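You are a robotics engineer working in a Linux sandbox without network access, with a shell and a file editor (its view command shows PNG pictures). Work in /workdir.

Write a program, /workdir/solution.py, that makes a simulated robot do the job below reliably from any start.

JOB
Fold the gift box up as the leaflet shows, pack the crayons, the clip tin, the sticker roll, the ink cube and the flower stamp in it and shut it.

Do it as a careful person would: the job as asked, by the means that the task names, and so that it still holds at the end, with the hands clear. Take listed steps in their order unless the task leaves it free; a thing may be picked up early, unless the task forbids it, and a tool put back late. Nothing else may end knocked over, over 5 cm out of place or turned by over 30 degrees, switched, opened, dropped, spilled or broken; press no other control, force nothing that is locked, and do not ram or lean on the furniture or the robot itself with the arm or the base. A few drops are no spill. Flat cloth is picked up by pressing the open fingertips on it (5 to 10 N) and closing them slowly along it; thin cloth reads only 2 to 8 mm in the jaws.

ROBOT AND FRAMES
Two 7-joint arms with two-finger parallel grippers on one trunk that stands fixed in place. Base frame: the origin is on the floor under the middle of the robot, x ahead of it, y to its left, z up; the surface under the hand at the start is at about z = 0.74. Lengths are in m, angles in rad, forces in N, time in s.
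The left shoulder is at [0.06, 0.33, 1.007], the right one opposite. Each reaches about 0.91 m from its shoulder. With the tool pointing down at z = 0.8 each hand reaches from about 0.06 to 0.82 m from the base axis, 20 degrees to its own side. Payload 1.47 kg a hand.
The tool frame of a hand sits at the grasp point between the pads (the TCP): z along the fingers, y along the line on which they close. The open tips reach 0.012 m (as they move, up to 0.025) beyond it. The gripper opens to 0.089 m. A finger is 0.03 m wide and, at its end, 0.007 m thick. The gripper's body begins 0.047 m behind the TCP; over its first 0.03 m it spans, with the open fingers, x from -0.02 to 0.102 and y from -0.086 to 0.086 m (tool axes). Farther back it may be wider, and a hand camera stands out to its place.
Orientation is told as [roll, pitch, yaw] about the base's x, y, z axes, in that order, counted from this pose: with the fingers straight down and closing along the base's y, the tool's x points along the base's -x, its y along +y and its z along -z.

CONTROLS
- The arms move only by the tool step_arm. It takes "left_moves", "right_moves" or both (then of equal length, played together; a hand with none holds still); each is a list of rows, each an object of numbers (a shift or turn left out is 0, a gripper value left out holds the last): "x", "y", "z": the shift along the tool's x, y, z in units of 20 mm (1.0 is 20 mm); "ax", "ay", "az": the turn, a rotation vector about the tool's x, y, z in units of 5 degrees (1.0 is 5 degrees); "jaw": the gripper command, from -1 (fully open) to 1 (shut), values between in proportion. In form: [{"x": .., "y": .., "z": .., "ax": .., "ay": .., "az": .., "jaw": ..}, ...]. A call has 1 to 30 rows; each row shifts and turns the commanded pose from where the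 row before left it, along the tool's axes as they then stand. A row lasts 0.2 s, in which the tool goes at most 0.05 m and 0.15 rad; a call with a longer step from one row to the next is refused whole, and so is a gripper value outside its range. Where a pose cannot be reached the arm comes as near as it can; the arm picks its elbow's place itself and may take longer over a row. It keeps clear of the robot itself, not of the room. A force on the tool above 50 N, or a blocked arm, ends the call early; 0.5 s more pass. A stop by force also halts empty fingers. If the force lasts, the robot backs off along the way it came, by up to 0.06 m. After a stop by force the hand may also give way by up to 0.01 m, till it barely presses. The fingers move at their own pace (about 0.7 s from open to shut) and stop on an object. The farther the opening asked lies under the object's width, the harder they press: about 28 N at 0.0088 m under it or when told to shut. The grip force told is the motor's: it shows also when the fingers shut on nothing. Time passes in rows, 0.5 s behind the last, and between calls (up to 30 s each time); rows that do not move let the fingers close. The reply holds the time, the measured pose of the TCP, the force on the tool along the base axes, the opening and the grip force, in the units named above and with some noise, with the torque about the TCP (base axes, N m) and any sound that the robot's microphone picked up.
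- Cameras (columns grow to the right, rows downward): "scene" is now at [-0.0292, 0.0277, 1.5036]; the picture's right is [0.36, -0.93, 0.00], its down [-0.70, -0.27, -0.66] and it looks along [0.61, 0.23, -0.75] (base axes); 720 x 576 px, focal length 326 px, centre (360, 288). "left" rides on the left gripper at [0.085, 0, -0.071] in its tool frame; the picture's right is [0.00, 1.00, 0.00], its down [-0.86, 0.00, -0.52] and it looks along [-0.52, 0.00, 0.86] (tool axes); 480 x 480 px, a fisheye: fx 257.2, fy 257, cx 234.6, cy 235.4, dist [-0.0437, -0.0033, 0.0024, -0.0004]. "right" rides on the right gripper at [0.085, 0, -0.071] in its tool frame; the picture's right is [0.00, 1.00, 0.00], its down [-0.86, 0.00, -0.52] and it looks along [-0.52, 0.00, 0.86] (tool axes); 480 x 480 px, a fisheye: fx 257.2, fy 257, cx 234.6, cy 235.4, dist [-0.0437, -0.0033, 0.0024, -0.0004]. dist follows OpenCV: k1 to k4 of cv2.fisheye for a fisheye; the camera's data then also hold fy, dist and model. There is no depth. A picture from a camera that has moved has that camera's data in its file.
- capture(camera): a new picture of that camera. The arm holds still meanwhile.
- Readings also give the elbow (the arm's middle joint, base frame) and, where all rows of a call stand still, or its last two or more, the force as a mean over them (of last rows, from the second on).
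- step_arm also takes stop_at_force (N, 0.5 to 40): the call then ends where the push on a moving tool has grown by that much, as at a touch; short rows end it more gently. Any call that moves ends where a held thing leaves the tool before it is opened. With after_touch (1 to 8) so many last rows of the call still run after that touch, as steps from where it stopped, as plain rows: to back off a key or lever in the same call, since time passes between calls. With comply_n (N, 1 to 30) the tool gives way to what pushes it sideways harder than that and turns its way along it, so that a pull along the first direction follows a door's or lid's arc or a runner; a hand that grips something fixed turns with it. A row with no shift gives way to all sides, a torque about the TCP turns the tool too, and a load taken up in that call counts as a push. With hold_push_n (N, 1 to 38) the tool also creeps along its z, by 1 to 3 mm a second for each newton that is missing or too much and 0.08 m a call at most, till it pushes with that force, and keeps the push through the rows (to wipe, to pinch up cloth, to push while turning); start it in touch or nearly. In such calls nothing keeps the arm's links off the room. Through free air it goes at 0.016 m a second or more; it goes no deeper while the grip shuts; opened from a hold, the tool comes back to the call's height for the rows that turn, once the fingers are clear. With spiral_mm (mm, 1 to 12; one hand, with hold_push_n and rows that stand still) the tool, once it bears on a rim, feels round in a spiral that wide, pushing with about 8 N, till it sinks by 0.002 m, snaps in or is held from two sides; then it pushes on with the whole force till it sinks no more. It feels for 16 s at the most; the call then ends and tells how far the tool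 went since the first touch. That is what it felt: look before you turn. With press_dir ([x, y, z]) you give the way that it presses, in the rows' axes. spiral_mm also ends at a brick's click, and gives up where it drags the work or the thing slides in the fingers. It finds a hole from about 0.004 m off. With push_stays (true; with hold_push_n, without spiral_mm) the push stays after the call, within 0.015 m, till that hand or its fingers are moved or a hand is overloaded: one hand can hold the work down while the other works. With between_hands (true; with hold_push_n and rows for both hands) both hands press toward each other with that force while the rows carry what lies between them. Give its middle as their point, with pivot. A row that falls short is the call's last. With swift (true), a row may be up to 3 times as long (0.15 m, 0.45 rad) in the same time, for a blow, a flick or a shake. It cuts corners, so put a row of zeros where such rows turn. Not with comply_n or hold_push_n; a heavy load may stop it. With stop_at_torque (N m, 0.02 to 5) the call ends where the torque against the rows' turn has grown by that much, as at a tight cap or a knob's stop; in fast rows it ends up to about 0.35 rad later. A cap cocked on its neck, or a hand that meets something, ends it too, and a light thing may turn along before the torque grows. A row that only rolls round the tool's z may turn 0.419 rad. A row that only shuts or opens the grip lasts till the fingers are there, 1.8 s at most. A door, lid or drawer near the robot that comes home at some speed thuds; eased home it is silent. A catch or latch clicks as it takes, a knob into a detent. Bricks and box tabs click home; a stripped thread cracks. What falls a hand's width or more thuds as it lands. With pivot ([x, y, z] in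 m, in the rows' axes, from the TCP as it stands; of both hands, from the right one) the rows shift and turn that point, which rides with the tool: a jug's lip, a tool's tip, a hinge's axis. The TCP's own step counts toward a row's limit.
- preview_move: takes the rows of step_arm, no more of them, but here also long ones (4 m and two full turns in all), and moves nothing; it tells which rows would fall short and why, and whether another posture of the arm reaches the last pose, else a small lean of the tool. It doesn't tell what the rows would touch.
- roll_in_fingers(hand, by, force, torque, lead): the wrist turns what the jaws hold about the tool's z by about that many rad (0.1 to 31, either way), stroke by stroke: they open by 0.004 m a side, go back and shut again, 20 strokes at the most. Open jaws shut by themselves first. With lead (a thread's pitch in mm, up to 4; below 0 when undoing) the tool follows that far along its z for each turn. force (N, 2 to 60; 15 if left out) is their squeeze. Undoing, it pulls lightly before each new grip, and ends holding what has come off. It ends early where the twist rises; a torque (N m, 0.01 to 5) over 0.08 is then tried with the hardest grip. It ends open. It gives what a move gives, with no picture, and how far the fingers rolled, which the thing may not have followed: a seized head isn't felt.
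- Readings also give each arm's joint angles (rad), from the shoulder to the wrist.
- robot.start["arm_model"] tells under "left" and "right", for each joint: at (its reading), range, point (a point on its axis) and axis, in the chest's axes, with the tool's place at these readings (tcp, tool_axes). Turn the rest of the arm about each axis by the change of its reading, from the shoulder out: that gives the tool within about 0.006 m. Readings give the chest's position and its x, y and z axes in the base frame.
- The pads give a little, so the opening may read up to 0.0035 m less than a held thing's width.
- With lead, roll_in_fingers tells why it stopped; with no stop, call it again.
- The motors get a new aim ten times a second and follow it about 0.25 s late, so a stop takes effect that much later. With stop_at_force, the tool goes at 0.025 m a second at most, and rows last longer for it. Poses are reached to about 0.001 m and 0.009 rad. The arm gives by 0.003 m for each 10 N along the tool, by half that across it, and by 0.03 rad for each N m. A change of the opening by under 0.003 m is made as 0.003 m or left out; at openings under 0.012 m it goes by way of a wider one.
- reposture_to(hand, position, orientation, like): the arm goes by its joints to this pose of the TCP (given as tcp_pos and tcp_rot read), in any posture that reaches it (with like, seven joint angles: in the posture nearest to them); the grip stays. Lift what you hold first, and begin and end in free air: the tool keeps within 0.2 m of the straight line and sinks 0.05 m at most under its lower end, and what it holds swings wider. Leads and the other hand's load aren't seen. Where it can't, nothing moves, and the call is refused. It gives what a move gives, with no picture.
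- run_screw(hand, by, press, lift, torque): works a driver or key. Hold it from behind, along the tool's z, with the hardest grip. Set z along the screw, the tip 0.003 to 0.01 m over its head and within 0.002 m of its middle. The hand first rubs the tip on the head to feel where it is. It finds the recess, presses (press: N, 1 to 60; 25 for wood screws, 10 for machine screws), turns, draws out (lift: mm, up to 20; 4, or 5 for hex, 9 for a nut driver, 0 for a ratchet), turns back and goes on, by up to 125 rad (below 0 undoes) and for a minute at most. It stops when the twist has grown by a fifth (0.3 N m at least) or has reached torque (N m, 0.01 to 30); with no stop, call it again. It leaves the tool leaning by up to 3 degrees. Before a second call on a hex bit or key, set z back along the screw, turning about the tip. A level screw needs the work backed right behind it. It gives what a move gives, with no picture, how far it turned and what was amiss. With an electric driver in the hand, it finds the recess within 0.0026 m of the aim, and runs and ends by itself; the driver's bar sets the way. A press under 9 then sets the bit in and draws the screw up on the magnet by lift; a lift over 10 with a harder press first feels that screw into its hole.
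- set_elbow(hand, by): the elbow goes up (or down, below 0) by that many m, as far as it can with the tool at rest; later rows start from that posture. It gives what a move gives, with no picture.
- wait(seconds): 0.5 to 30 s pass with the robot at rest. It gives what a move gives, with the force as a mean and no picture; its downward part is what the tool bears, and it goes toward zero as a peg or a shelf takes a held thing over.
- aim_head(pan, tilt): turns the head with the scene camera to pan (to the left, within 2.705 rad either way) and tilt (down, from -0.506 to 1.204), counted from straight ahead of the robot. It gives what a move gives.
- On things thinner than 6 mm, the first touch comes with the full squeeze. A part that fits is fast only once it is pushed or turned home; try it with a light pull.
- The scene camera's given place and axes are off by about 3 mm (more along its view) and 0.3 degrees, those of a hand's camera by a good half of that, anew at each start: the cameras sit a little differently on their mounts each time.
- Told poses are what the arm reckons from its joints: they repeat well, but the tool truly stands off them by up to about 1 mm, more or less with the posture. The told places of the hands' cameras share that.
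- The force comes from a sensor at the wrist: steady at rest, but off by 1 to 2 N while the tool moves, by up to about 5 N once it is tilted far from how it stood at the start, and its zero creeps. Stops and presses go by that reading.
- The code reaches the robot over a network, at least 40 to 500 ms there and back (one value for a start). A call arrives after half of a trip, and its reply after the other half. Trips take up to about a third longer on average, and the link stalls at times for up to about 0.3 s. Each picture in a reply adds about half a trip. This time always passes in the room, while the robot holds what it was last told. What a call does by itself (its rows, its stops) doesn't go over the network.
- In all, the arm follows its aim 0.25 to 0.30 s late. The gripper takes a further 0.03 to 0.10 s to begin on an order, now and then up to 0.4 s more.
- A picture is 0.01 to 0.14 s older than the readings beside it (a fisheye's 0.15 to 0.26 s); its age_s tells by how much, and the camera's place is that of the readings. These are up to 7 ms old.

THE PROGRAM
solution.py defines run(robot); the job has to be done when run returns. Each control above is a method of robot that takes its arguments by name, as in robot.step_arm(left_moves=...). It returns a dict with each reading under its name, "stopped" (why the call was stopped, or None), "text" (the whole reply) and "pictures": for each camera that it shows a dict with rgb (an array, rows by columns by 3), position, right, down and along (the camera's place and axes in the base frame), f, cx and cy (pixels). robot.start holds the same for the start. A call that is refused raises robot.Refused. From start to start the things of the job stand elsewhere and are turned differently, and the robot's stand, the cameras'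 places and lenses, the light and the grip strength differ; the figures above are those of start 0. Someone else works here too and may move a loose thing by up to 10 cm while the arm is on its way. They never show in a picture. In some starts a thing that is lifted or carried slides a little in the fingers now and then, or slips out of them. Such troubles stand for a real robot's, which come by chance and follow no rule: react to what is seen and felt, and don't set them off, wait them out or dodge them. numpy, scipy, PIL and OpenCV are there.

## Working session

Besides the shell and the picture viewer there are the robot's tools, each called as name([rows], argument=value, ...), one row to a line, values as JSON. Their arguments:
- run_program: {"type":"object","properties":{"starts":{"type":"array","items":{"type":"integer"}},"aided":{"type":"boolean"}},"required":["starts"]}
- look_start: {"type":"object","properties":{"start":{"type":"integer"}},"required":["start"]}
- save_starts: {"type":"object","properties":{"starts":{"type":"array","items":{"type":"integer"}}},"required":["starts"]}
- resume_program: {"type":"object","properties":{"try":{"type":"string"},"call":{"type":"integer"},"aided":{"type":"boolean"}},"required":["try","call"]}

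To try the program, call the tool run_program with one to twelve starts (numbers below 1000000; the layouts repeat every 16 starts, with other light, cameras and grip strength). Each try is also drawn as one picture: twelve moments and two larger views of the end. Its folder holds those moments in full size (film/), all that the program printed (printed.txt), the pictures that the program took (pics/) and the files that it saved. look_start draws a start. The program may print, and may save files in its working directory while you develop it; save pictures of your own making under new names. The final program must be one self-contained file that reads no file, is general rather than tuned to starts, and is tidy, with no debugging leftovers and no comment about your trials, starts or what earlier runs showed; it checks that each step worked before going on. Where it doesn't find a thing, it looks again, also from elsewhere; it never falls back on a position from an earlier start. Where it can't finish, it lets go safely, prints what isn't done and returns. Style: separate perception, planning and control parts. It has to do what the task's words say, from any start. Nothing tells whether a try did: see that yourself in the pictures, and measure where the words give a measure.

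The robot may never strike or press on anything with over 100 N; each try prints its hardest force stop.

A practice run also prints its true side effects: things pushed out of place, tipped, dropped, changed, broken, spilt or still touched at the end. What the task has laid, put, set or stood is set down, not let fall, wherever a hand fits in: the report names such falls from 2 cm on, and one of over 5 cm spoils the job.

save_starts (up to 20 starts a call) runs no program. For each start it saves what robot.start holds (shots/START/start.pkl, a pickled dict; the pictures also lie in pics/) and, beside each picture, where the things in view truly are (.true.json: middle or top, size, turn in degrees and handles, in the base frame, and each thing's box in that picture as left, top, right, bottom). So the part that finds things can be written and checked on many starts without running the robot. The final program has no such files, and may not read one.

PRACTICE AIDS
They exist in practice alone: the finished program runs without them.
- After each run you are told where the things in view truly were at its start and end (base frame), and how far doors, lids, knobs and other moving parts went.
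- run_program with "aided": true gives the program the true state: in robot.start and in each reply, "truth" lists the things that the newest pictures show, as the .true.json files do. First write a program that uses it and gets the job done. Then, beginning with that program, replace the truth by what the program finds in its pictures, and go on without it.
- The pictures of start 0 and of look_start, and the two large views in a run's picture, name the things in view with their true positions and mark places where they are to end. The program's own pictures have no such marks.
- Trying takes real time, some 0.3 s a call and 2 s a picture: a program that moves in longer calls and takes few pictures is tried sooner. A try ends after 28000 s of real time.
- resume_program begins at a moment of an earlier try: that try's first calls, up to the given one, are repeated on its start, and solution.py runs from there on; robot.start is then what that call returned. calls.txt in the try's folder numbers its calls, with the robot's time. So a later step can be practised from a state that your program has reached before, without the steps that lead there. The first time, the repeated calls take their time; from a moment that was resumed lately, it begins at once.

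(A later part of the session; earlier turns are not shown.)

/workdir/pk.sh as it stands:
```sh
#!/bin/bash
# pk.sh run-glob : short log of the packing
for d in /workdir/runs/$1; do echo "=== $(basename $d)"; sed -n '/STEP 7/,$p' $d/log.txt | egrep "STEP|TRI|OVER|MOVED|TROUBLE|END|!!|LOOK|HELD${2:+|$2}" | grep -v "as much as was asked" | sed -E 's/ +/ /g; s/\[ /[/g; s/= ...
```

run_program(starts=[71,89,82,94,95,83], aided=true)

```text
start 71: the program ran to its end; ended at 618 s after 298 calls; force stops 0; side effects: none; picture: runs/069_start71/film.png
truly, at the start (base frame, m): gift box middle [0.525, 0.02, 0.741], turned -102.0 degrees; crayons middle [0.546, -0.237, 0.753], turned -104.0 degrees; gift box inside top [0.526, 0.02, 0.743], turned -102.0 degrees; clip tin middle [0.406, -0.166, 0.753], turned -90.0 degrees; sticker roll middle [0.464, -0.268, 0.753], turned -100.0 degrees; ink cube middle [0.39, -0.254, 0.753], turned -106.0 degrees; flower stamp middle [0.48, -0.179, 0.754], turned -92.0 degrees; rag middle [0.477, -0.467, 0.75], its own corners [[0.336, -0.367, 0.741], [0.338, -0.541, 0.744], [0.622, -0.59, 0.741], [0.612, -0.375, 0.741]], 58% lying open; gift box inner wall middle [0.385, 0.049, 0.741], turned to 0.0 degrees (shut 90.0, open 0.0); gift box wall top middle [0.409, 0.044, 0.741], turned to -0.0 degrees (shut 90.0, open 0.0); gift box front wall middle [0.433, 0.039, 0.741], turned to -0.0 degrees (shut 90.0, open 0.0); cream goods tray middle [0.472, -0.223, 0.745], turned -100.0 degrees; gift box right front ear middle [0.408, -0.071, 0.741], turned to -0.0 degrees (shut 90.0, open 0.0); gift box left front ear middle [0.454, 0.15, 0.741], turned to -0.0 degrees (shut 90.0, open 0.0); gift box right side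 middle [0.501, -0.091, 0.741], turned to 0.0 degrees (shut 90.0, open 0.0); gift box left side middle [0.548, 0.131, 0.741], turned to 0.0 degrees (shut 90.0, open 0.0)
truly, at the end (base frame, m): gift box middle [0.416, 0.085, 0.741], turned -89.0 degrees; crayons middle [0.442, 0.043, 0.752], turned -88.0 degrees; gift box inside top [0.417, 0.085, 0.743], turned -89.0 degrees; clip tin middle [0.439, 0.111, 0.752], turned -163.0 degrees; sticker roll middle [0.385, 0.134, 0.752], turned -95.0 degrees; ink cube middle [0.386, 0.082, 0.752], turned -88.0 degrees; flower stamp middle [0.386, 0.031, 0.753], turned -89.0 degrees; gift box right lid wing middle [0.422, -0.002, 0.766], turned to 90.1 degrees (shut 90.0, open 0.0); gift box right side middle [0.418, -0.006, 0.763], turned to 89.5 degrees (shut 90.0, open 0.0); gift box right front ear middle [0.349, 0.019, 0.763], turned to 89.5 degrees (shut 90.0, open 0.0); gift box right back ear middle [0.486, 0.02, 0.763], turned to 89.6 degrees (shut 90.0, open 0.0); gift box lid middle [0.423, 0.085, 0.782], turned to 94.8 degrees (shut 90.0, open 0.0); gift box wall top middle [0.347, 0.084, 0.785], turned to 84.9 degrees (shut 90.0, open 0.0); gift box inner wall middle [0.351, 0.084, 0.764], turned to 94.1 degrees (shut 90.0, open 0.0); gift box lid flap middle [0.355, 0.084, 0.762], turned to 84.9 degrees (shut 90.0, open 0.0); gift box front wall middle [0.344, 0.084, 0.763], turned to 89.3 degrees (shut 90.0, open 0.0)
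truly, parts that move: gift box inner wall turns from 90 (shut) to 0 (open) degrees: 0 at the start, 0 to 109.6 on the way, 94.1 at the end; gift box wall top turns from 90 (shut) to 0 (open) degrees: -0 at the start, -0 to 97.9 on the way, 84.9 at the end; gift box front wall turns from 90 (shut) to 0 (open) degrees: -0 at the start, -0 to 90.7 on the way, 89.3 at the end; gift box right front ear turns from 90 (shut) to 0 (open) degrees: -0 at the start, -69 to 158.6 on the way, 89.5 at the end; gift box left front ear turns from 90 (shut) to 0 (open) degrees: -0 at the start, -69.4 to 160.8 on the way, 89.5 at the end; gift box right side turns from 90 (shut) to 0 (open) degrees: 0 at the start, -0.1 to 158 on the way, 89.5 at the end; gift box left side turns from 90 (shut) to 0 (open) degrees: 0 at the start, -0.2 to 158.1 on the way, 89.4 at the end; gift box right back ear turns from 90 (shut) to 0 (open) degrees: 0 at the start, -69 to 163.3 on the way, 89.6 at the end
The box is folded, packed and shut.

start 89: the program ran to its end; ended at 658 s after 316 calls; force stops 0; side effects: none; picture: runs/069_start89/film.png
truly, at the start (base frame, m): gift box middle [0.616, 0.32, 0.741], turned -86.0 degrees; crayons middle [0.454, -0.032, 0.753], turned 110.0 degrees; gift box inside top [0.617, 0.32, 0.743], turned -86.0 degrees; clip tin middle [0.609, -0.011, 0.753], turned 124.0 degrees; sticker roll middle [0.503, 0.04, 0.753], turned 114.0 degrees; ink cube middle [0.572, 0.071, 0.753], turned 108.0 degrees; flower stamp middle [0.54, -0.042, 0.754], turned 122.0 degrees; gift box inner wall middle [0.473, 0.31, 0.741], turned to 0.0 degrees (shut 90.0, open 0.0); gift box wall top middle [0.498, 0.312, 0.741], turned to -0.0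 degrees (shut 90.0, open 0.0); gift box front wall middle [0.523, 0.313, 0.741], turned to -0.0 degrees (shut 90.0, open 0.0); gift box left front ear middle [0.513, 0.426, 0.741], turned to -0.0 degrees (shut 90.0, open 0.0); cream goods tray middle [0.522, -0.001, 0.745], turned 114.0 degrees; gift box right front ear middle [0.529, 0.201, 0.741], turned to -0.0 degrees (shut 90.0, open 0.0); rag middle [0.577, -0.267, 0.75], its own corners [[0.436, -0.167, 0.741], [0.438, -0.341, 0.744], [0.722, -0.39, 0.741], [0.712, -0.175, 0.741]], 58% lying open; gift box left side middle [0.608, 0.433, 0.741], turned to 0.0 degrees (shut 90.0, open 0.0); gift box right side middle [0.624, 0.207, 0.741], turned to 0.0 degrees (shut 90.0, open 0.0)
truly, at the end (base frame, m): gift box middle [0.42, 0.272, 0.741], turned -92.0 degrees; crayons middle [0.444, 0.229, 0.752], turned 88.0 degrees; gift box inside top [0.421, 0.272, 0.743], turned -92.0 degrees; clip tin middle [0.445, 0.296, 0.752], turned 43.0 degrees; sticker roll middle [0.393, 0.323, 0.752], turned 159.0 degrees; ink cube middle [0.389, 0.27, 0.752], turned 88.0 degrees; flower stamp middle [0.387, 0.22, 0.753], turned 178.0 degrees; gift box right lid wing middle [0.421, 0.185, 0.767], turned to 90.5 degrees (shut 90.0, open 0.0); gift box right side middle [0.416, 0.18, 0.763], turned to 89.2 degrees (shut 90.0, open 0.0); gift box right back ear middle [0.486, 0.202, 0.763], turned to 89.5 degrees (shut 90.0, open 0.0); gift box right front ear middle [0.349, 0.21, 0.763], turned to 89.5 degrees (shut 90.0, open 0.0); gift box lid middle [0.426, 0.272, 0.783], turned to 93.5 degrees (shut 90.0, open 0.0); gift box wall top middle [0.351, 0.274, 0.785], turned to 83.7 degrees (shut 90.0, open 0.0); gift box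 lid flap middle [0.359, 0.274, 0.765], turned to 86.2 degrees (shut 90.0, open 0.0); gift box inner wall middle [0.355, 0.274, 0.764], turned to 95.3 degrees (shut 90.0, open 0.0); gift box front wall middle [0.348, 0.274, 0.763], turned to 89.3 degrees (shut 90.0, open 0.0)
truly, parts that move: gift box inner wall turns from 90 (shut) to 0 (open) degrees: 0 at the start, 0 to 109.8 on the way, 95.3 at the end; gift box wall top turns from 90 (shut) to 0 (open) degrees: -0 at the start, -0 to 98.2 on the way, 83.7 at the end; gift box front wall turns from 90 (shut) to 0 (open) degrees: -0 at the start, -0.1 to 90.8 on the way, 89.3 at the end; gift box left front ear turns from 90 (shut) to 0 (open) degrees: -0 at the start, -73.1 to 159.7 on the way, 89.5 at the end; gift box right front ear turns from 90 (shut) to 0 (open) degrees: -0 at the start, -57.4 to 157.9 on the way, 89.5 at the end; gift box left side turns from 90 (shut) to 0 (open) degrees: 0 at the start, -0.1 to 159.3 on the way, 89.2 at the end; gift box right side turns from 90 (shut) to 0 (open) degrees: 0 at the start, -0.2 to 154.7 on the way, 89.2 at the end; gift box right back ear turns from 90 (shut) to 0 (open) degrees: 0 at the start, -57.4 to 164.6 on the way, 89.5 at the end
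The box is folded, packed and shut.

start 82: the program ran to its end; ended at 269 s after 124 calls; force stops 0; side effects: none; picture: runs/069_start82/film.png
truly, at the start (base frame, m): gift box middle [0.474, 0.124, 0.741], turned -68.0 degrees; crayons middle [0.373, -0.141, 0.753], turned 94.0 degrees; gift box inside top [0.476, 0.125, 0.743], turned -68.0 degrees; clip tin middle [0.528, -0.165, 0.753], turned 108.0 degrees; sticker roll middle [0.441, -0.086, 0.753], turned 98.0 degrees; ink cube middle [0.515, -0.076, 0.753], turned 92.0 degrees; flower stamp middle [0.453, -0.175, 0.754], turned 106.0 degrees; gift box left side middle [0.432, 0.229, 0.741], turned to 0.0 degrees (shut 90.0, open 0.0); gift box left front ear middle [0.343, 0.193, 0.741], turned to -0.0 degrees (shut 90.0, open 0.0); gift box front wall middle [0.388, 0.089, 0.741], turned to -0.0 degrees (shut 90.0, open 0.0); gift box wall top middle [0.365, 0.08, 0.741], turned to -0.0 degrees (shut 90.0, open 0.0); gift box left back ear middle [0.518, 0.264, 0.741], turned to 0.0 degrees (shut 90.0, open 0.0); gift box back wall middle [0.561, 0.159, 0.741], turned to -0.0 degrees (shut 90.0, open 0.0); gift box inner wall middle [0.342, 0.071, 0.741], turned to 0.0 degrees (shut 90.0, open 0.0); gift box right side middle [0.517, 0.019, 0.741], turned to 0.0 degrees (shut 90.0, open 0.0); gift box right front ear middle [0.428, -0.016, 0.741], turned to -0.0 degrees (shut 90.0, open 0.0)
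truly, at the end (base frame, m): gift box middle [0.419, 0.075, 0.742], turned -83.0 degrees; crayons middle [0.373, -0.141, 0.753], turned 94.0 degrees; gift box inside top [0.421, 0.075, 0.743], turned -83.0 degrees; clip tin middle [0.528, -0.165, 0.753], turned 108.0 degrees; sticker roll middle [0.441, -0.086, 0.753], turned 98.0 degrees; ink cube middle [0.515, -0.076, 0.753], turned 92.0 degrees; flower stamp middle [0.453, -0.175, 0.754], turned 106.0 degrees; gift box inner wall middle [0.341, 0.065, 0.792], turned to 45.7 degrees (shut 90.0, open 0.0); gift box right side middle [0.431, -0.019, 0.763], turned to 82.9 degrees (shut 90.0, open 0.0); gift box right front ear middle [0.359, -0.001, 0.766], turned to 86.8 degrees (shut 90.0, open 0.0); gift box wall top middle [0.322, 0.062, 0.779], turned to 52.6 degrees (shut 90.0, open 0.0); gift box right back ear middle [0.497, 0.014, 0.766], turned to 88.0 degrees (shut 90.0, open 0.0); gift box front wall middle [0.335, 0.064, 0.758], turned to 51.4 degrees (shut 90.0, open 0.0); cream goods tray middle [0.447, -0.131, 0.745], turned 98.0 degrees; gift box left front ear middle [0.34, 0.133, 0.767], turned to 84.4 degrees (shut 90.0, open 0.0); gift box left side middle [0.407, 0.169, 0.763], turned to 81.9 degrees (shut 90.0, open 0.0)
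truly, parts that move: gift box left side turns from 90 (shut) to 0 (open) degrees: 0 at the start, 0 to 156 on the way, 81.9 at the end; gift box left front ear turns from 90 (shut) to 0 (open) degrees: -0 at the start, -61.9 to 163.2 on the way, 84.4 at the end; gift box front wall turns from 90 (shut) to 0 (open) degrees: -0 at the start, -0.4 to 90.8 on the way, 51.4 at the end; gift box wall top turns from 90 (shut) to 0 (open) degrees: -0 at the start, -0 to 96.5 on the way, 52.6 at the end; gift box left back ear turns from 90 (shut) to 0 (open) degrees: 0 at the start, -61.9 to 172 on the way, 88.8 at the end; gift box back wall turns from 90 (shut) to 0 (open) degrees: -0 at the start, -0.3 to 12.7 on the way, 0.2 at the end; gift box inner wall turns from 90 (shut) to 0 (open) degrees: 0 at the start, 0 to 82.3 on the way, 45.7 at the end; gift box right side turns from 90 (shut) to 0 (open) degrees: 0 at the start, -0.1 to 158 on the way, 82.9 at the end
Trouble while trying to fold and latch the front wall: the right hand has not got hold of the doubled front wall.
Not done: fold and latch the front wall; fold back wall, wings and tuck; pack the crayons; pack the clip tin; pack the sticker roll; pack the ink cube; pack the flower stamp; shut the lid.

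start 94: the program ran to its end; ended at 599 s after 294 calls; force stops 0; side effects: none; picture: runs/069_start94/film.png
truly, at the start (base frame, m): gift box middle [0.588, 0.259, 0.741], turned -89.0 degrees; crayons middle [0.618, -0.075, 0.753], turned -98.0 degrees; gift box inside top [0.589, 0.259, 0.743], turned -89.0 degrees; clip tin middle [0.471, -0.021, 0.753], turned -84.0 degrees; sticker roll middle [0.54, -0.115, 0.753], turned -94.0 degrees; ink cube middle [0.466, -0.111, 0.753], turned -100.0 degrees; flower stamp middle [0.546, -0.025, 0.754], turned -86.0 degrees; gift box right front ear middle [0.494, 0.144, 0.741], turned to -0.0 degrees (shut 90.0, open 0.0); gift box inner wall middle [0.445, 0.256, 0.741], turned to 0.0 degrees (shut 90.0, open 0.0); gift box wall top middle [0.469, 0.257, 0.741], turned to -0.0 degrees (shut 90.0, open 0.0); gift box front wall middle [0.494, 0.257, 0.741], turned to -0.0 degrees (shut 90.0, open 0.0); gift box right side middle [0.589, 0.145, 0.741], turned to 0.0 degrees (shut 90.0, open 0.0); gift box left front ear middle [0.49, 0.37, 0.741], turned to -0.0 degrees (shut 90.0, open 0.0); cream goods tray middle [0.543, -0.07, 0.745], turned -94.0 degrees; gift box left side middle [0.586, 0.372, 0.741], turned to 0.0 degrees (shut 90.0, open 0.0); gift box right back ear middle [0.682, 0.147, 0.741], turned to 0.0 degrees (shut 90.0, open 0.0)
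truly, at the end (base frame, m): gift box middle [0.44, 0.205, 0.741], turned -92.0 degrees; crayons middle [0.466, 0.161, 0.752], turned -92.0 degrees; gift box inside top [0.441, 0.205, 0.743], turned -92.0 degrees; clip tin middle [0.467, 0.228, 0.752], turned -142.0 degrees; sticker roll middle [0.414, 0.253, 0.752], turned -90.0 degrees; ink cube middle [0.412, 0.198, 0.752], turned -92.0 degrees; flower stamp middle [0.411, 0.151, 0.753], turned -92.0 degrees; gift box right lid wing middle [0.441, 0.118, 0.765], turned to 90.8 degrees (shut 90.0, open 0.0); gift box right side middle [0.436, 0.113, 0.763], turned to 89.6 degrees (shut 90.0, open 0.0); gift box right back ear middle [0.505, 0.135, 0.763], turned to 89.5 degrees (shut 90.0, open 0.0); gift box right front ear middle [0.369, 0.143, 0.763], turned to 89.5 degrees (shut 90.0, open 0.0); gift box lid middle [0.447, 0.204, 0.782], turned to 95.1 degrees (shut 90.0, open 0.0); gift box wall top middle [0.371, 0.207, 0.785], turned to 84.5 degrees (shut 90.0, open 0.0); gift box inner wall middle [0.375, 0.207, 0.764], turned to 94.5 degrees (shut 90.0, open 0.0); gift box lid flap middle [0.38, 0.207, 0.762], turned to 84.5 degrees (shut 90.0, open 0.0); gift box back wall middle [0.512, 0.202, 0.763], turned to 87.2 degrees (shut 90.0, open 0.0)
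truly, parts that move: gift box right front ear turns from 90 (shut) to 0 (open) degrees: -0 at the start, -49.9 to 159.9 on the way, 89.5 at the end; gift box inner wall turns from 90 (shut) to 0 (open) degrees: 0 at the start, 0 to 110 on the way, 94.5 at the end; gift box wall top turns from 90 (shut) to 0 (open) degrees: -0 at the start, -0 to 98 on the way, 84.5 at the end; gift box front wall turns from 90 (shut) to 0 (open) degrees: -0 at the start, -0 to 90.8 on the way, 89.3 at the end; gift box right side turns from 90 (shut) to 0 (open) degrees: 0 at the start, -0.1 to 152.6 on the way, 89.6 at the end; gift box left front ear turns from 90 (shut) to 0 (open) degrees: -0 at the start, -71.6 to 161.3 on the way, 89.5 at the end; gift box left side turns from 90 (shut) to 0 (open) degrees: 0 at the start, -0.1 to 158.8 on the way, 89.8 at the end; gift box right back ear turns from 90 (shut) to 0 (open) degrees: 0 at the start, -49.8 to 164.6 on the way, 89.5 at the end
The box is folded, packed and shut.

start 95: the program ran to its end; ended at 603 s after 297 calls; force stops 0; side effects: none; picture: runs/069_start95/film.png
truly, at the start (base frame, m): gift box middle [0.594, 0.256, 0.741], turned -118.0 degrees; crayons middle [0.46, 0.004, 0.753], turned -3.0 degrees; gift box inside top [0.595, 0.255, 0.743], turned -118.0 degrees; clip tin middle [0.418, -0.147, 0.753], turned 11.0 degrees; sticker roll middle [0.506, -0.071, 0.753], turned 1.0 degrees; ink cube middle [0.508, -0.146, 0.753], turned -5.0 degrees; flower stamp middle [0.416, -0.072, 0.754], turned 9.0 degrees; cream goods tray middle [0.461, -0.071, 0.745], turned 1.0 degrees; gift box right front ear middle [0.457, 0.2, 0.741], turned to -0.0 degrees (shut 90.0,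 open 0.0); gift box right side middle [0.541, 0.156, 0.741], turned to 0.0 degrees (shut 90.0, open 0.0); gift box wall top middle [0.489, 0.311, 0.741], turned to -0.0 degrees (shut 90.0, open 0.0); gift box front wall middle [0.511, 0.3, 0.741], turned to -0.0 degrees (shut 90.0, open 0.0); gift box inner wall middle [0.468, 0.322, 0.741], turned to 0.0 degrees (shut 90.0, open 0.0); rag middle [0.577, -0.317, 0.75], its own corners [[0.436, -0.217, 0.741], [0.438, -0.39, 0.744], [0.723, -0.439, 0.741], [0.712, -0.225, 0.741]], 58% lying open; gift box right back ear middle [0.623, 0.113, 0.741], turned to 0.0 degrees (shut 90.0, open 0.0); gift box back wall middle [0.676, 0.213, 0.741], turned to -0.0 degrees (shut 90.0, open 0.0)
truly, at the end (base frame, m): gift box middle [0.445, 0.22, 0.741], turned -94.0 degrees; crayons middle [0.467, 0.177, 0.752], turned -94.0 degrees; gift box inside top [0.447, 0.22, 0.743], turned -94.0 degrees; clip tin middle [0.473, 0.243, 0.752], turned -67.0 degrees; sticker roll middle [0.419, 0.272, 0.752], turned 7.0 degrees; ink cube middle [0.416, 0.218, 0.752], turned -4.0 degrees; flower stamp middle [0.412, 0.168, 0.753], turned -4.0 degrees; gift box right side middle [0.438, 0.129, 0.763], turned to 89.6 degrees (shut 90.0, open 0.0); gift box right lid wing middle [0.443, 0.133, 0.765], turned to 90.9 degrees (shut 90.0, open 0.0); gift box right front ear middle [0.372, 0.161, 0.763], turned to 89.5 degrees (shut 90.0, open 0.0); gift box right back ear middle [0.508, 0.148, 0.763], turned to 89.6 degrees (shut 90.0, open 0.0); gift box lid middle [0.451, 0.22, 0.781], turned to 95.0 degrees (shut 90.0, open 0.0); gift box wall top middle [0.376, 0.225, 0.785], turned to 84.6 degrees (shut 90.0, open 0.0); gift box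 inner wall middle [0.38, 0.225, 0.764], turned to 94.4 degrees (shut 90.0, open 0.0); cream goods tray middle [0.461, -0.071, 0.745], turned 1.0 degrees; gift box lid flap middle [0.385, 0.225, 0.761], turned to 84.6 degrees (shut 90.0, open 0.0)
truly, parts that move: gift box right front ear turns from 90 (shut) to 0 (open) degrees: -0 at the start, -53.8 to 158.4 on the way, 89.5 at the end; gift box right side turns from 90 (shut) to 0 (open) degrees: 0 at the start, -0.1 to 153.7 on the way, 89.6 at the end; gift box wall top turns from 90 (shut) to 0 (open) degrees: -0 at the start, -0 to 98 on the way, 84.6 at the end; gift box front wall turns from 90 (shut) to 0 (open) degrees: -0 at the start, -0 to 90.7 on the way, 89.3 at the end; gift box inner wall turns from 90 (shut) to 0 (open) degrees: 0 at the start, 0 to 108 on the way, 94.4 at the end; gift box right back ear turns from 90 (shut) to 0 (open) degrees: 0 at the start, -53.7 to 163.3 on the way, 89.6 at the end; gift box back wall turns from 90 (shut) to 0 (open) degrees: -0 at the start, -0.3 to 90.6 on the way, 87.8 at the end; gift box left front ear turns from 90 (shut) to 0 (open) degrees: -0 at the start, -72.2 to 160.3 on the way, 89.5 at the end
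The box is folded, packed and shut.

start 83: the program ran to its end; ended at 651 s after 309 calls; force stops 0; side effects: none; picture: runs/069_start83/film.png
truly, at the start (base frame, m): gift box middle [0.494, 0.227, 0.741], turned -86.0 degrees; crayons middle [0.5, -0.138, 0.753], turned -173.0 degrees; gift box inside top [0.495, 0.227, 0.743], turned -86.0 degrees; clip tin middle [0.515, 0.017, 0.753], turned -159.0 degrees; sticker roll middle [0.442, -0.073, 0.753], turned -169.0 degrees; ink cube middle [0.427, 0.0, 0.753], turned -175.0 degrees; flower stamp middle [0.53, -0.056, 0.754], turned -161.0 degrees; cream goods tray middle [0.486, -0.065, 0.745], turned -169.0 degrees; gift box front wall middle [0.401, 0.221, 0.741], turned to -0.0 degrees (shut 90.0, open 0.0); gift box right side middle [0.501, 0.114, 0.741], turned to 0.0 degrees (shut 90.0, open 0.0); gift box wall top middle [0.376, 0.219, 0.741], turned to -0.0 degrees (shut 90.0, open 0.0); gift box right front ear middle [0.406, 0.108, 0.741], turned to -0.0 degrees (shut 90.0, open 0.0); gift box inner wall middle [0.351, 0.218, 0.741], turned to 0.0 degrees (shut 90.0, open 0.0); gift box back wall middle [0.587, 0.233, 0.741], turned to -0.0 degrees (shut 90.0, open 0.0); rag middle [0.477, -0.317, 0.75], its own corners [[0.336, -0.217, 0.741], [0.338, -0.39, 0.744], [0.623, -0.439, 0.741], [0.612, -0.225, 0.741]], 58% lying open; gift box left side middle [0.486, 0.34, 0.741], turned to 0.0 degrees (shut 90.0, open 0.0)
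truly, at the end (base frame, m): gift box middle [0.408, 0.244, 0.741], turned -92.0 degrees; crayons middle [0.432, 0.201, 0.752], turned 88.0 degrees; gift box inside top [0.41, 0.244, 0.743], turned -92.0 degrees; clip tin middle [0.433, 0.269, 0.752], turned 117.0 degrees; sticker roll middle [0.383, 0.295, 0.752], turned -168.0 degrees; ink cube middle [0.379, 0.243, 0.752], turned 178.0 degrees; flower stamp middle [0.378, 0.192, 0.753], turned 178.0 degrees; gift box right lid wing middle [0.409, 0.158, 0.767], turned to 91.0 degrees (shut 90.0, open 0.0); gift box right side middle [0.405, 0.153, 0.763], turned to 89.3 degrees (shut 90.0, open 0.0); gift box right back ear middle [0.474, 0.174, 0.763], turned to 89.6 degrees (shut 90.0, open 0.0); gift box right front ear middle [0.337, 0.183, 0.763], turned to 89.5 degrees (shut 90.0, open 0.0); gift box lid middle [0.415, 0.244, 0.783], turned to 94.0 degrees (shut 90.0, open 0.0); gift box wall top middle [0.34, 0.247, 0.785], turned to 84.5 degrees (shut 90.0, open 0.0); gift box lid flap middle [0.348, 0.247, 0.765], turned to 85.6 degrees (shut 90.0, open 0.0); gift box inner wall middle [0.344, 0.247, 0.764], turned to 94.5 degrees (shut 90.0, open 0.0); gift box back wall middle [0.481, 0.241, 0.763], turned to 87.2 degrees (shut 90.0, open 0.0)
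truly, parts that move: gift box front wall turns from 90 (shut) to 0 (open) degrees: -0 at the start, -0 to 90.7 on the way, 89.3 at the end; gift box right side turns from 90 (shut) to 0 (open) degrees: 0 at the start, -0.1 to 155.5 on the way, 89.3 at the end; gift box wall top turns from 90 (shut) to 0 (open) degrees: -0 at the start, -0 to 98 on the way, 84.5 at the end; gift box right front ear turns from 90 (shut) to 0 (open) degrees: -0 at the start, -60 to 159.7 on the way, 89.5 at the end; gift box inner wall turns from 90 (shut) to 0 (open) degrees: 0 at the start, 0 to 110 on the way, 94.5 at the end; gift box back wall turns from 90 (shut) to 0 (open) degrees: -0 at the start, -0.2 to 90.6 on the way, 87.2 at the end; gift box left side turns from 90 (shut) to 0 (open) degrees: 0 at the start, -0.1 to 158.3 on the way, 89.2 at the end; gift box left front ear turns from 90 (shut) to 0 (open) degrees: -0 at the start, -69.8 to 160.6 on the way, 89.5 at the end
Trouble while trying to lay the box out: a finger jams on the card.
The box is folded, packed and shut.
```

```bash
cd /workdir; sed -n '/STEP 5/,$p' runs/069_start82/log.txt | cut -c1-240; echo; sed -n '/STEP 5/,/STEP 6/p' runs/069_start94/log.txt | cut -c1-240
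```

```text
== STEP 5 fold and latch the front wall from call 101 t=212
#102 move_box<fold_front |l -15.3,76.3,17.3 F 1.4,0.8,4.5 o2.9 | SL=90 eLB=89 eLF=84 eRB=89 box -28,-15 y-1 t0
#103 raise_front<fold_front |l 11.1,89.2,17.2 F 0.6,0.4,5.0 o2.9 |r 21.5,-113.7,174.8 F 0.3,-0.0,0.2 o11.5 | SL=90 SR=68 eLB=89 eLF=84 eRB=89 box 0,-2 y1 t0
#104 raise_front<fold_front |l 11.1,89.2,17.2 F 0.7,0.4,4.8 o2.9 |r 20.5,-110.5,169.6 F 0.3,-0.2,-0.1 o0.0 | SL=90 SR=68 eLB=89 eLF=84 eRB=89 box 0,-2 y1 t0
#105 reposture<set_right_elbow |l 11.1,89.2,17.2 F 0.2,0.5,5.6 o2.9 | SL=90 SR=68 eLB=89 eLF=84 eRB=89 box 0,-2 y1 t0
#106 raise_front<fold_front |l 15.4,88.9,28.6 F 0.5,-0.7,1.7 o2.9 |r -179.4,5.9,71.5 F 1.1,-0.8,1.1 o0.0 | B=10 SL=90 eLB=89 eLF=84 eRF=86 box 1,-2 y-0 t11
#107 raise_front<fold_front |r -158.0,6.3,27.2 F -0.9,-0.3,1.5 o0.0 | B=10 SL=90 eLB=89 eLF=84 eRF=86 box 3,-3 y1 t11
#108 raise_front<fold_front |l 11.1,89.0,17.0 F 1.5,0.7,6.9 o3.2 |r -74.2,3.7,85.5 F -0.3,-0.4,2.3 o0.0 | F=88 I=4 SL=90 SR=68 T=5 eLB=89 eLF=90 eRF=89 box 1,-3 y1 t0
#109 roll_over<fold_front |l 11.5,89.0,17.0 F 2.3,0.4,5.8 o3.2 |r -58.0,0.1,60.6 F 1.1,-1.1,6.8 o35.3 | F=91 I=11 SL=90 SR=79 T=62 eLB=89 eLF=95 eRF=112 box 2,-3 y1 t0
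#110 roll_over<fold_front |l 11.5,89.0,17.0 F 3.3,0.8,5.0 o3.2 |r -49.7,2.2,37.8 F -4.7,-12.2,41.9 o42.8 | F=91 I=17 SL=90 SR=92 T=86 eLB=89 eLF=93 eRF=108 box 2,-3 y1 t0
#111 roll_over<fold_front |l 11.5,88.8,17.0 F 0.7,0.4,8.9 o3.2 |r -58.1,2.2,20.4 F -1.4,-2.3,14.7 o34.4 | F=90 I=60 SL=90 SR=90 T=96 eLB=89 eLF=90 eRF=90 box 2,-3 y1 t0
#112 roll_over<fold_front |l 11.5,88.9,17.1 F 2.4,0.5,5.9 o3.2 |r -60.9,1.4,23.0 F -0.1,-5.3,17.9 o19.6 | F=90 I=61 SL=90 SR=90 T=96 eLB=89 eLF=90 eRF=90 box 1,-3 y1 t0
#113 squeeze_front<latch_front |l 11.5,88.9,17.1 F 2.5,0.6,5.9 o3.2 |r -62.0,1.4,23.1 F 1.1,-4.2,16.1 o18.7 | F=88 I=64 SL=90 SR=90 T=94 eLB=89 eLF=90 eRF=90 box 1,-3 y1 t0
#114 squeeze_front<latch_front |l 11.5,89.0,17.0 F 2.2,0.8,6.1 o3.2 |r -62.1,1.7,23.3 F 3.0,-1.2,9.5 o18.7 | F=89 I=67 SL=90 SR=89 T=92 eLB=89 eLF=90 eRF=90 box 1,-3 y1 t0
#115 squeeze_front<latch_front |l 11.3,88.8,17.0 F 2.3,0.5,6.2 o2.9 |r -63.5,1.6,23.5 F -1.2,-2.4,13.5 o17.3 | F=88 I=75 SL=90 SR=89 T=88 eLB=89 eLF=90 eRF=90 box 1,-3 y1 t0
#116 squeeze_front<latch_front |l 11.3,88.8,17.0 F 2.3,0.6,6.2 o2.9 |r -63.0,1.9,23.5 F 0.8,-3.1,15.0 o17.3 | F=90 I=79 SL=90 SR=89 T=84 eLB=89 eLF=90 eRF=90 box 1,-3 y1 t0
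#117 squeeze_front<latch_front |l 11.3,88.8,17.0 F 1.9,0.4,6.7 o2.9 |r -63.8,1.7,23.7 F 1.1,0.5,7.4 o16.4 | F=89 I=81 SL=90 SR=89 T=83 eLB=89 eLF=90 eRF=90 box 1,-3 y1 t0
== TROUBLE fold and latch the front wall Failed('the right hand has not got hold of the doubled front wall')
#118 let_go<withdraw |l 12.4,88.6,77.6 F 0.3,-0.2,0.1 o14.8 |r -63.8,1.7,23.8 F 0.8,-0.0,7.6 o16.4 | F=89 I=82 SL=89 SR=89 T=82 eLB=89 eLF=90 eRB=88 eRF=90 box 1,-3 y1 t0
#119 let_go<withdraw |r -63.3,-13.3,82.5 F 1.0,0.2,0.2 o28.8 | B=2 F=85 I=62 SL=88 SR=88 T=72 eLB=89 eLF=89 eRF=89 box -9,-19 y2 t11
#120 withdraw<<module> |r 0.6,-150.6,200.2 F 1.0,-0.3,0.9 o72.4 | F=51 I=46 SL=82 SR=83 T=53 eLB=89 eLF=84 eRF=87 box 22,-60 y4 t0
#121 withdraw<<module> |r 0.6,-149.5,200.2 F 1.1,-0.3,0.7 o87.1 | F=51 I=46 SL=82 SR=83 T=53 eLB=89 eLF=84 eRF=87 box 22,-60 y4 t0
#122 reposture<withdraw | F=51 I=46 SL=82 SR=83 T=53 eLB=89 eLF=84 eRF=87 box 22,-60 y4 t0
#123 withdraw<<module> |l -19.0,229.7,149.5 F 0.3,-0.3,-0.1 o14.8 | F=51 I=46 SL=82 SR=83 T=53 eLF=84 eRB=88 eRF=87 box 22,-60 y4 t0
#124 reposture<withdraw | F=51 I=46 SL=82 SR=83 T=53 eLF=84 eRB=88 eRF=87 box 22,-60 y4 t0
== END calls 124 t=269

== STEP 5 fold and latch the front wall from call 98 t=208
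#99 move_box<fold_front |l 3.1,92.9,16.4 F 0.2,0.1,2.4 o2.8 | SL=90 eLB=88 eLF=83 eRB=85 eRF=82 box -4,-0 y3 t0
#100 raise_front<fold_front |l 10.7,93.3,16.3 F -1.2,0.2,3.8 o2.8 |r 16.9,-115.8,174.8 F 0.0,0.3,0.3 o12.0 | SL=90 SR=81 eLB=88 eLF=83 eRB=85 box -1,1 y-0 t0
#101 raise_front<fold_front |l 10.7,93.3,16.3 F -1.5,0.1,3.9 o2.8 |r 20.0,-109.4,170.1 F 0.0,0.1,0.5 o0.0 | SL=90 SR=81 eLB=88 eLF=83 eRB=85 box -1,1 y-0 t0
#102 reposture<set_right_elbow |l 10.8,93.2,16.3 F -0.3,0.0,3.9 o2.8 | SL=90 SR=81 eLB=88 eLF=83 eRB=85 box -1,1 y-0 t0
#103 raise_front<fold_front |l 15.6,93.3,28.9 F -0.6,-0.1,3.0 o2.8 |r -178.9,6.2,72.0 F 0.5,0.1,0.3 o0.0 | B=11 SL=90 eLB=88 eLF=83 eRF=82 box 1,1 y-0 t12
#104 raise_front<fold_front |r -157.5,6.7,27.6 F -2.1,0.2,0.2 o0.0 | B=11 F=2 SL=90 eLB=88 eLF=83 eRF=82 box 3,1 y0 t12
#105 raise_front<fold_front |l 11.5,93.0,16.1 F 0.9,-0.0,6.3 o3.1 |r -73.8,4.1,85.2 F -2.1,0.1,-0.6 o0.0 | F=91 I=6 SL=90 SR=79 T=8 eLB=88 eLF=90 eRF=91 box 1,1 y0 t0
#106 roll_over<fold_front |l 12.2,92.9,16.0 F 2.9,-0.3,5.5 o3.1 |r -56.0,0.6,61.4 F 0.3,0.2,5.3 o35.3 | F=91 I=17 SL=90 SR=82 T=59 eLB=88 eLF=96 eRF=99 box 3,1 y1 t0
#107 roll_over<fold_front |l 12.5,93.4,16.0 F 4.2,0.5,3.0 o3.1 |r -55.0,2.9,17.1 F -2.6,1.2,7.1 o31.1 | F=91 I=45 SL=90 SR=90 T=98 eLB=88 eLF=93 eRF=93 box 2,1 y1 t0
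#108 roll_over<fold_front |l 12.0,93.1,16.0 F 2.2,-0.2,5.6 o3.1 |r -58.7,1.4,14.7 F -0.6,2.0,2.9 o31.1 | F=91 I=54 SL=90 SR=90 T=98 eLB=88 eLF=92 eRF=92 box 2,1 y1 t0
#109 roll_over<fold_front |l 11.7,92.8,16.0 F 2.0,-0.0,5.2 o3.1 |r -64.5,1.6,15.4 F -1.3,1.6,4.0 o16.5 | F=90 I=96 SL=90 SR=88 T=73 eLB=88 eLF=90 eRF=90 box 1,1 y0 t0
#110 squeeze_front<latch_front |l 11.9,93.0,16.0 F 2.5,-0.0,4.9 o3.1 |r -67.0,1.2,15.8 F -2.8,0.8,3.7 o9.5 | F=90 I=110 SL=90 SR=88 T=70 eLB=88 eLF=90 eRF=90 box 2,1 y0 t0
#111 bear<squeeze_front |l 11.9,93.0,16.0 F 3.1,0.1,4.6 o3.1 |r -67.0,1.1,15.6 F -3.1,1.0,10.2 o9.5 | F=90 I=109 SL=90 SR=88 T=71 eLB=88 eLF=90 eRF=90 box 2,1 y0 t0
#112 latch_front<fold_front |l -67.5,73.6,78.7 F -0.2,0.0,1.6 o0.0 |r -66.8,1.1,15.4 F -3.5,0.5,10.7 o9.5 | F=90 I=107 SL=90 SR=88 T=74 eLB=88 eLF=90 eRB=85 eRF=90 box 2,1 y0 t0
#113 press<latch_front |l -66.6,58.5,49.5 F -0.4,0.0,3.1 o0.0 |r -66.6,1.3,15.3 F -2.8,0.8,10.0 o9.5 | F=90 I=106 SL=90 SR=88 T=74 eLB=88 eLF=90 eRB=85 eRF=90 box 2,1 y0 t0
#114 press<latch_front |l -66.7,58.3,47.5 F 1.3,0.2,9.3 o0.0 |r -66.6,1.2,14.8 F -2.4,1.6,9.0 o9.5 | F=90 I=101 SL=90 SR=89 T=80 eLB=88 eLF=90 eRB=85 eRF=90 box 2,1 y0 t0
    !! heard: click, click
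#115 latch_front<fold_front |l -67.3,58.4,47.4 F -0.6,0.5,10.4 o0.0 |r -67.0,-0.1,13.2 F 0.5,0.2,-0.1 o13.7 | F=90 I=99 SL=90 SR=89 T=80 eLB=88 eLF=90 eRB=85 eRF=90 box 2,1 y0 t0
#116 bear<latch_front |l -67.0,58.6,46.6 F 0.1,-2.2,17.6 o0.0 | F=90 I=96 SL=90 SR=89 T=83 eLB=88 eLF=90 eRB=85 eRF=90 box 2,1 y0 t0
#117 latch_front<fold_front |l -67.0,58.7,46.5 F 0.2,-1.6,16.6 o0.0 |r -66.8,-16.0,76.3 F 0.1,-0.2,0.5 o29.7 | F=90 I=94 SL=90 SR=89 T=85 eLB=88 eLF=90 eRB=85 eRF=90 box 2,1 y0 t0
#118 lift<latch_front |l -67.4,99.1,105.7 F -0.4,0.1,1.9 o0.0 | F=89 I=94 SL=90 SR=89 T=85 eLB=88 eLF=90 eRB=85 eRF=90 box 2,1 y0 t0
#119 fold_front<f |l -25.2,214.8,144.7 F 0.1,0.2,0.9 o0.0 |r -7.6,-133.9,184.9 F -0.2,0.5,0.0 o81.5 | F=89 I=94 SL=90 SR=89 T=85 eLB=88 eLF=90 eRB=85 eRF=90 box 2,1 y0 t0
#120 fold_front<f |l -20.0,230.8,149.1 F 0.0,0.3,0.8 o0.0 |r 0.2,-149.1,200.5 F 0.0,0.7,0.1 o88.8 | F=89 I=94 SL=90 SR=89 T=85 eLB=88 eLF=90 eRB=85 eRF=90 box 2,1 y0 t0
#121 reposture<fold_front | F=89 I=94 SL=90 SR=89 T=85 eLB=88 eLF=90 eRB=85 eRF=90 box 2,1 y0 t0
#122 look<fold_front |r 0.4,-149.2,199.5 F -0.1,0.4,0.0 o88.8 | F=89 I=94 SL=90 SR=89 T=85 eLB=88 eLF=90 eRB=85 eRF=90 box 2,1 y0 t0
#124 look<fold_front |r 45.6,-51.8,194.7 F 0.1,0.1,-0.3 o88.8 | F=89 I=94 SL=90 SR=89 T=85 eLB=88 eRB=85 eRF=90 box 2,1 y0 t0
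#126 reposture<set_right_elbow | F=89 I=94 SL=90 SR=89 T=85 eLB=88 eRB=85 eRF=90 box 2,1 y0 t0
  LOOK fold and latch the front wall views 2 err [ 1.2 -0.5  0.2] sup 0.95 F 87/89(0.9) 0.7s
== STEP 6 fold back wall, wings and tuck from call 126 t=268
```

```bash
cd /workdir; grep LOOK runs/069_start82/log.txt | cut -c1-200; sed -n 1,16p runs/069_start83/log.txt | cut -c1-200; ./pk.sh '069*' | cut -c1-250 | egrep -v "^ ?TRI.*mis 0\.[0-7]" | head -90
```

```text
  LOOK lay the box out views 3 err [-0.6  0.9 -0.4] sup 0.98 1.3s mount [ 1.2 -1.3  0.5 -0.2  0.  -0.4]
  LOOK crease the side flaps views 2 err [-0.5  2.8 -0.4] sup 0.94 SL 49/46(1.0) SR 26/25(1.0) 0.7s
  LOOK fold the side walls up views 2 err [ 0.2  2.  -0.3] sup 0.93 SL 83/81(0.9) SR 82/82(1.0) eLF -31/-28(1.0) eLB -28/-28(1.0) eRF -30/-32(0.5) eRB -31/-32(1.0) 0.9s
  LOOK fold the left ears in views 2 err [ 0.1  1.9 -0.3] sup 0.96 SL 82/80(1.0) eLF 85/84(0.9) eLB 89/89(1.0) 0.7s
  LOOK fold the right ears in views 1 err [ 0.4  2.  -0.2] sup 0.94 0.3s
  LOOK fold the right ears in views 2 err [ 0.6  2.5 -0.2] sup 0.93 SR 68/61(0.9) eRF 87/86(1.0) eRB 90/89(1.0) 0.7s
== STEP 0 lay the box out from call 0 t=0
#1 survey<lay_out |l 391.1,399.2,380.5 F -0.3,0.2,0.3 o88.9 |r 390.0,-280.0,379.9 F -0.1,0.2,0.2 o88.9 |  box 494,227 y4 t0
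#2 reposture<survey |  box 494,227 y4 t0
#3 reposture<set_right_elbow |  box 494,227 y4 t0
#4 survey<lay_out |  box 494,227 y4 t0
#6 lay_out<f |l -0.4,114.1,75.1 F -0.4,-0.1,0.0 o0.0 |r -1.1,-113.6,74.4 F -0.4,0.1,0.5 o0.0 |  box -4,-5 y0 t0
#8 press<slide |l 0.3,113.8,6.0 F -0.4,0.2,0.4 o0.0 |r -0.7,-113.6,5.3 F -0.2,-0.1,0.2 o0.0 |  box -4,-5 y0 t0
#9 press<slide |l 0.0,114.2,4.4 F 1.2,-1.4,8.4 o0.0 |r -0.1,-113.9,4.1 F 0.6,3.2,10.6 o0.0 |  box -4,-5 y0 t0
#10 slide<lay_out |l -64.2,128.7,5.0 F -1.8,-0.4,3.1 o0.0 |r -96.2,-101.4,5.1 F -1.2,-0.2,3.4 o0.0 |  box -73,12 y-5 t0
    !! stopped in row 11 (right hand): the force on the tool changed by as much as was asked; the commanded pose now lies on the row's line, as far along as the tool got
== TROUBLE lay the box out Failed('a finger jams on the card')
#11 let_go<withdraw |l -64.2,146.2,62.8 F -0.1,-0.2,0.2 o11.9 |r -96.2,-101.4,5.0 F -1.3,0.6,3.8 o0.0 |  box -73,12 y-5 t0
#12 let_go<withdraw |r -98.7,-127.4,58.4 F -0.5,0.0,0.6 o11.9 |  box -73,11 y-5 t0
#13 withdraw<<module> |r -0.1,-150.2,199.2 F -0.4,-0.2,0.4 o88.6 |  box -73,11 y-5 t0
#14 reposture<withdraw |  box -73,11 y-5 t0
#15 withdraw<<module> |l -20.0,230.1,149.8 F -0.3,0.1,0.4 o11.9 |  box -73,11 y-5 t0
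=== 069_start71

pack the crayons 165 t=378
 TRI [[0.8], [0.4]] none 0.0s
pack the clip tin 188 t=418
pack the sticker roll 209 t=453
pack the ink cube 230 t=490
pack the flower stamp 251 t=528
 TRI [[0.4], [0.4]] none 0.0s
shut the lid 274 t=574
 !! left hand out of reach, approached as far as the arm can: row 1 MOVED crayons [444. 43. 12. -89. 0.] [441. 42. 12. -89. 0.]; MOVED clip tin [441. 112. 12. -163. 0.] [438. 111. 12. -163. 0.]; MOVED sticker roll [388. 134. 12. -95. 0.] [384. 134. 1
 LOOK shut the lid views 2 err [0.3 1.8 0.5] sup 0.77 B 89/88(0.9) Lid 107/95(1.0) 0.7s
== END calls 298 t=618
=== 069_start82

=== 069_start83

pack the crayons 178 t=408
pack the clip tin 199 t=444
pack the sticker roll 220 t=480
pack the ink cube 241 t=520
pack the flower stamp 262 t=558
 TRI [[0.9, 0.8], [0.7, 2.9]] none 0.1s
shut the lid 285 t=601
 !! left hand out of reach, approached as far as the arm can: row 1
 LOOK shut the lid views 2 err [-0.1 1.5 0.1] sup 0.81 B 87/87(0.9) Lid 100/94(1.0) 0.7s
== END calls 309 t=650
=== 069_start89

pack the crayons 174 t=400
pack the clip tin 195 t=434
pack the sticker roll 216 t=471
pack the ink cube 248 t=528
pack the flower stamp 269 t=566
 TRI [[0.7], [0.7, 4.8]] none 0.0s
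shut the lid 292 t=610
 !! left hand out of reach, approached as far as the arm can: row 1 MOVED flower stamp [391. 220. 13. 178. 0.] [387. 220. 13. 178. 0.];
 LOOK shut the lid views 2 err [0. 0.2 0.2] sup 0.88 B 87/88(0.9) Lid 96/94(1.0) 1.1s
== END calls 316 t=658
=== 069_start94

pack the crayons 165 t=379
pack the clip tin 186 t=412
pack the sticker roll 207 t=447
pack the ink cube 228 t=484
pack the flower stamp 249 t=522
shut the lid 270 t=555
 !! left hand out of reach, approached as far as the arm can: row 1
 LOOK shut the lid views 2 err [1.2 -0.3 0.2] sup 0.84 B 87/87(0.9) Lid 96/95(1.0) 0.7s
== END calls 294 t=599
=== 069_start95

pack the crayons 168 t=379
pack the clip tin 189 t=413
pack the sticker roll 210 t=448
pack the ink cube 231 t=486
pack the flower stamp 252 t=523
shut the lid 273 t=559 MOVED sticker roll [422. 272. 12. 5. 0.] [425. 271. 12. 5. 0.];
 !! left hand out of reach, approached as far as the arm can: row 1 MOVED crayons [467. 178. 12. -94. 0.] [470. 177. 12. -94. 0.]; MOVED flower stamp [411. 169. 13. -4. 0.] [414. 168. 13. -4. 0.];
 LOOK shut the lid views 2 err [0.7 1.1 -0.2] sup 0.82 B 87/88(0.9) Lid 103/95(1.0) 0.7s
== END calls 297 t=603
```

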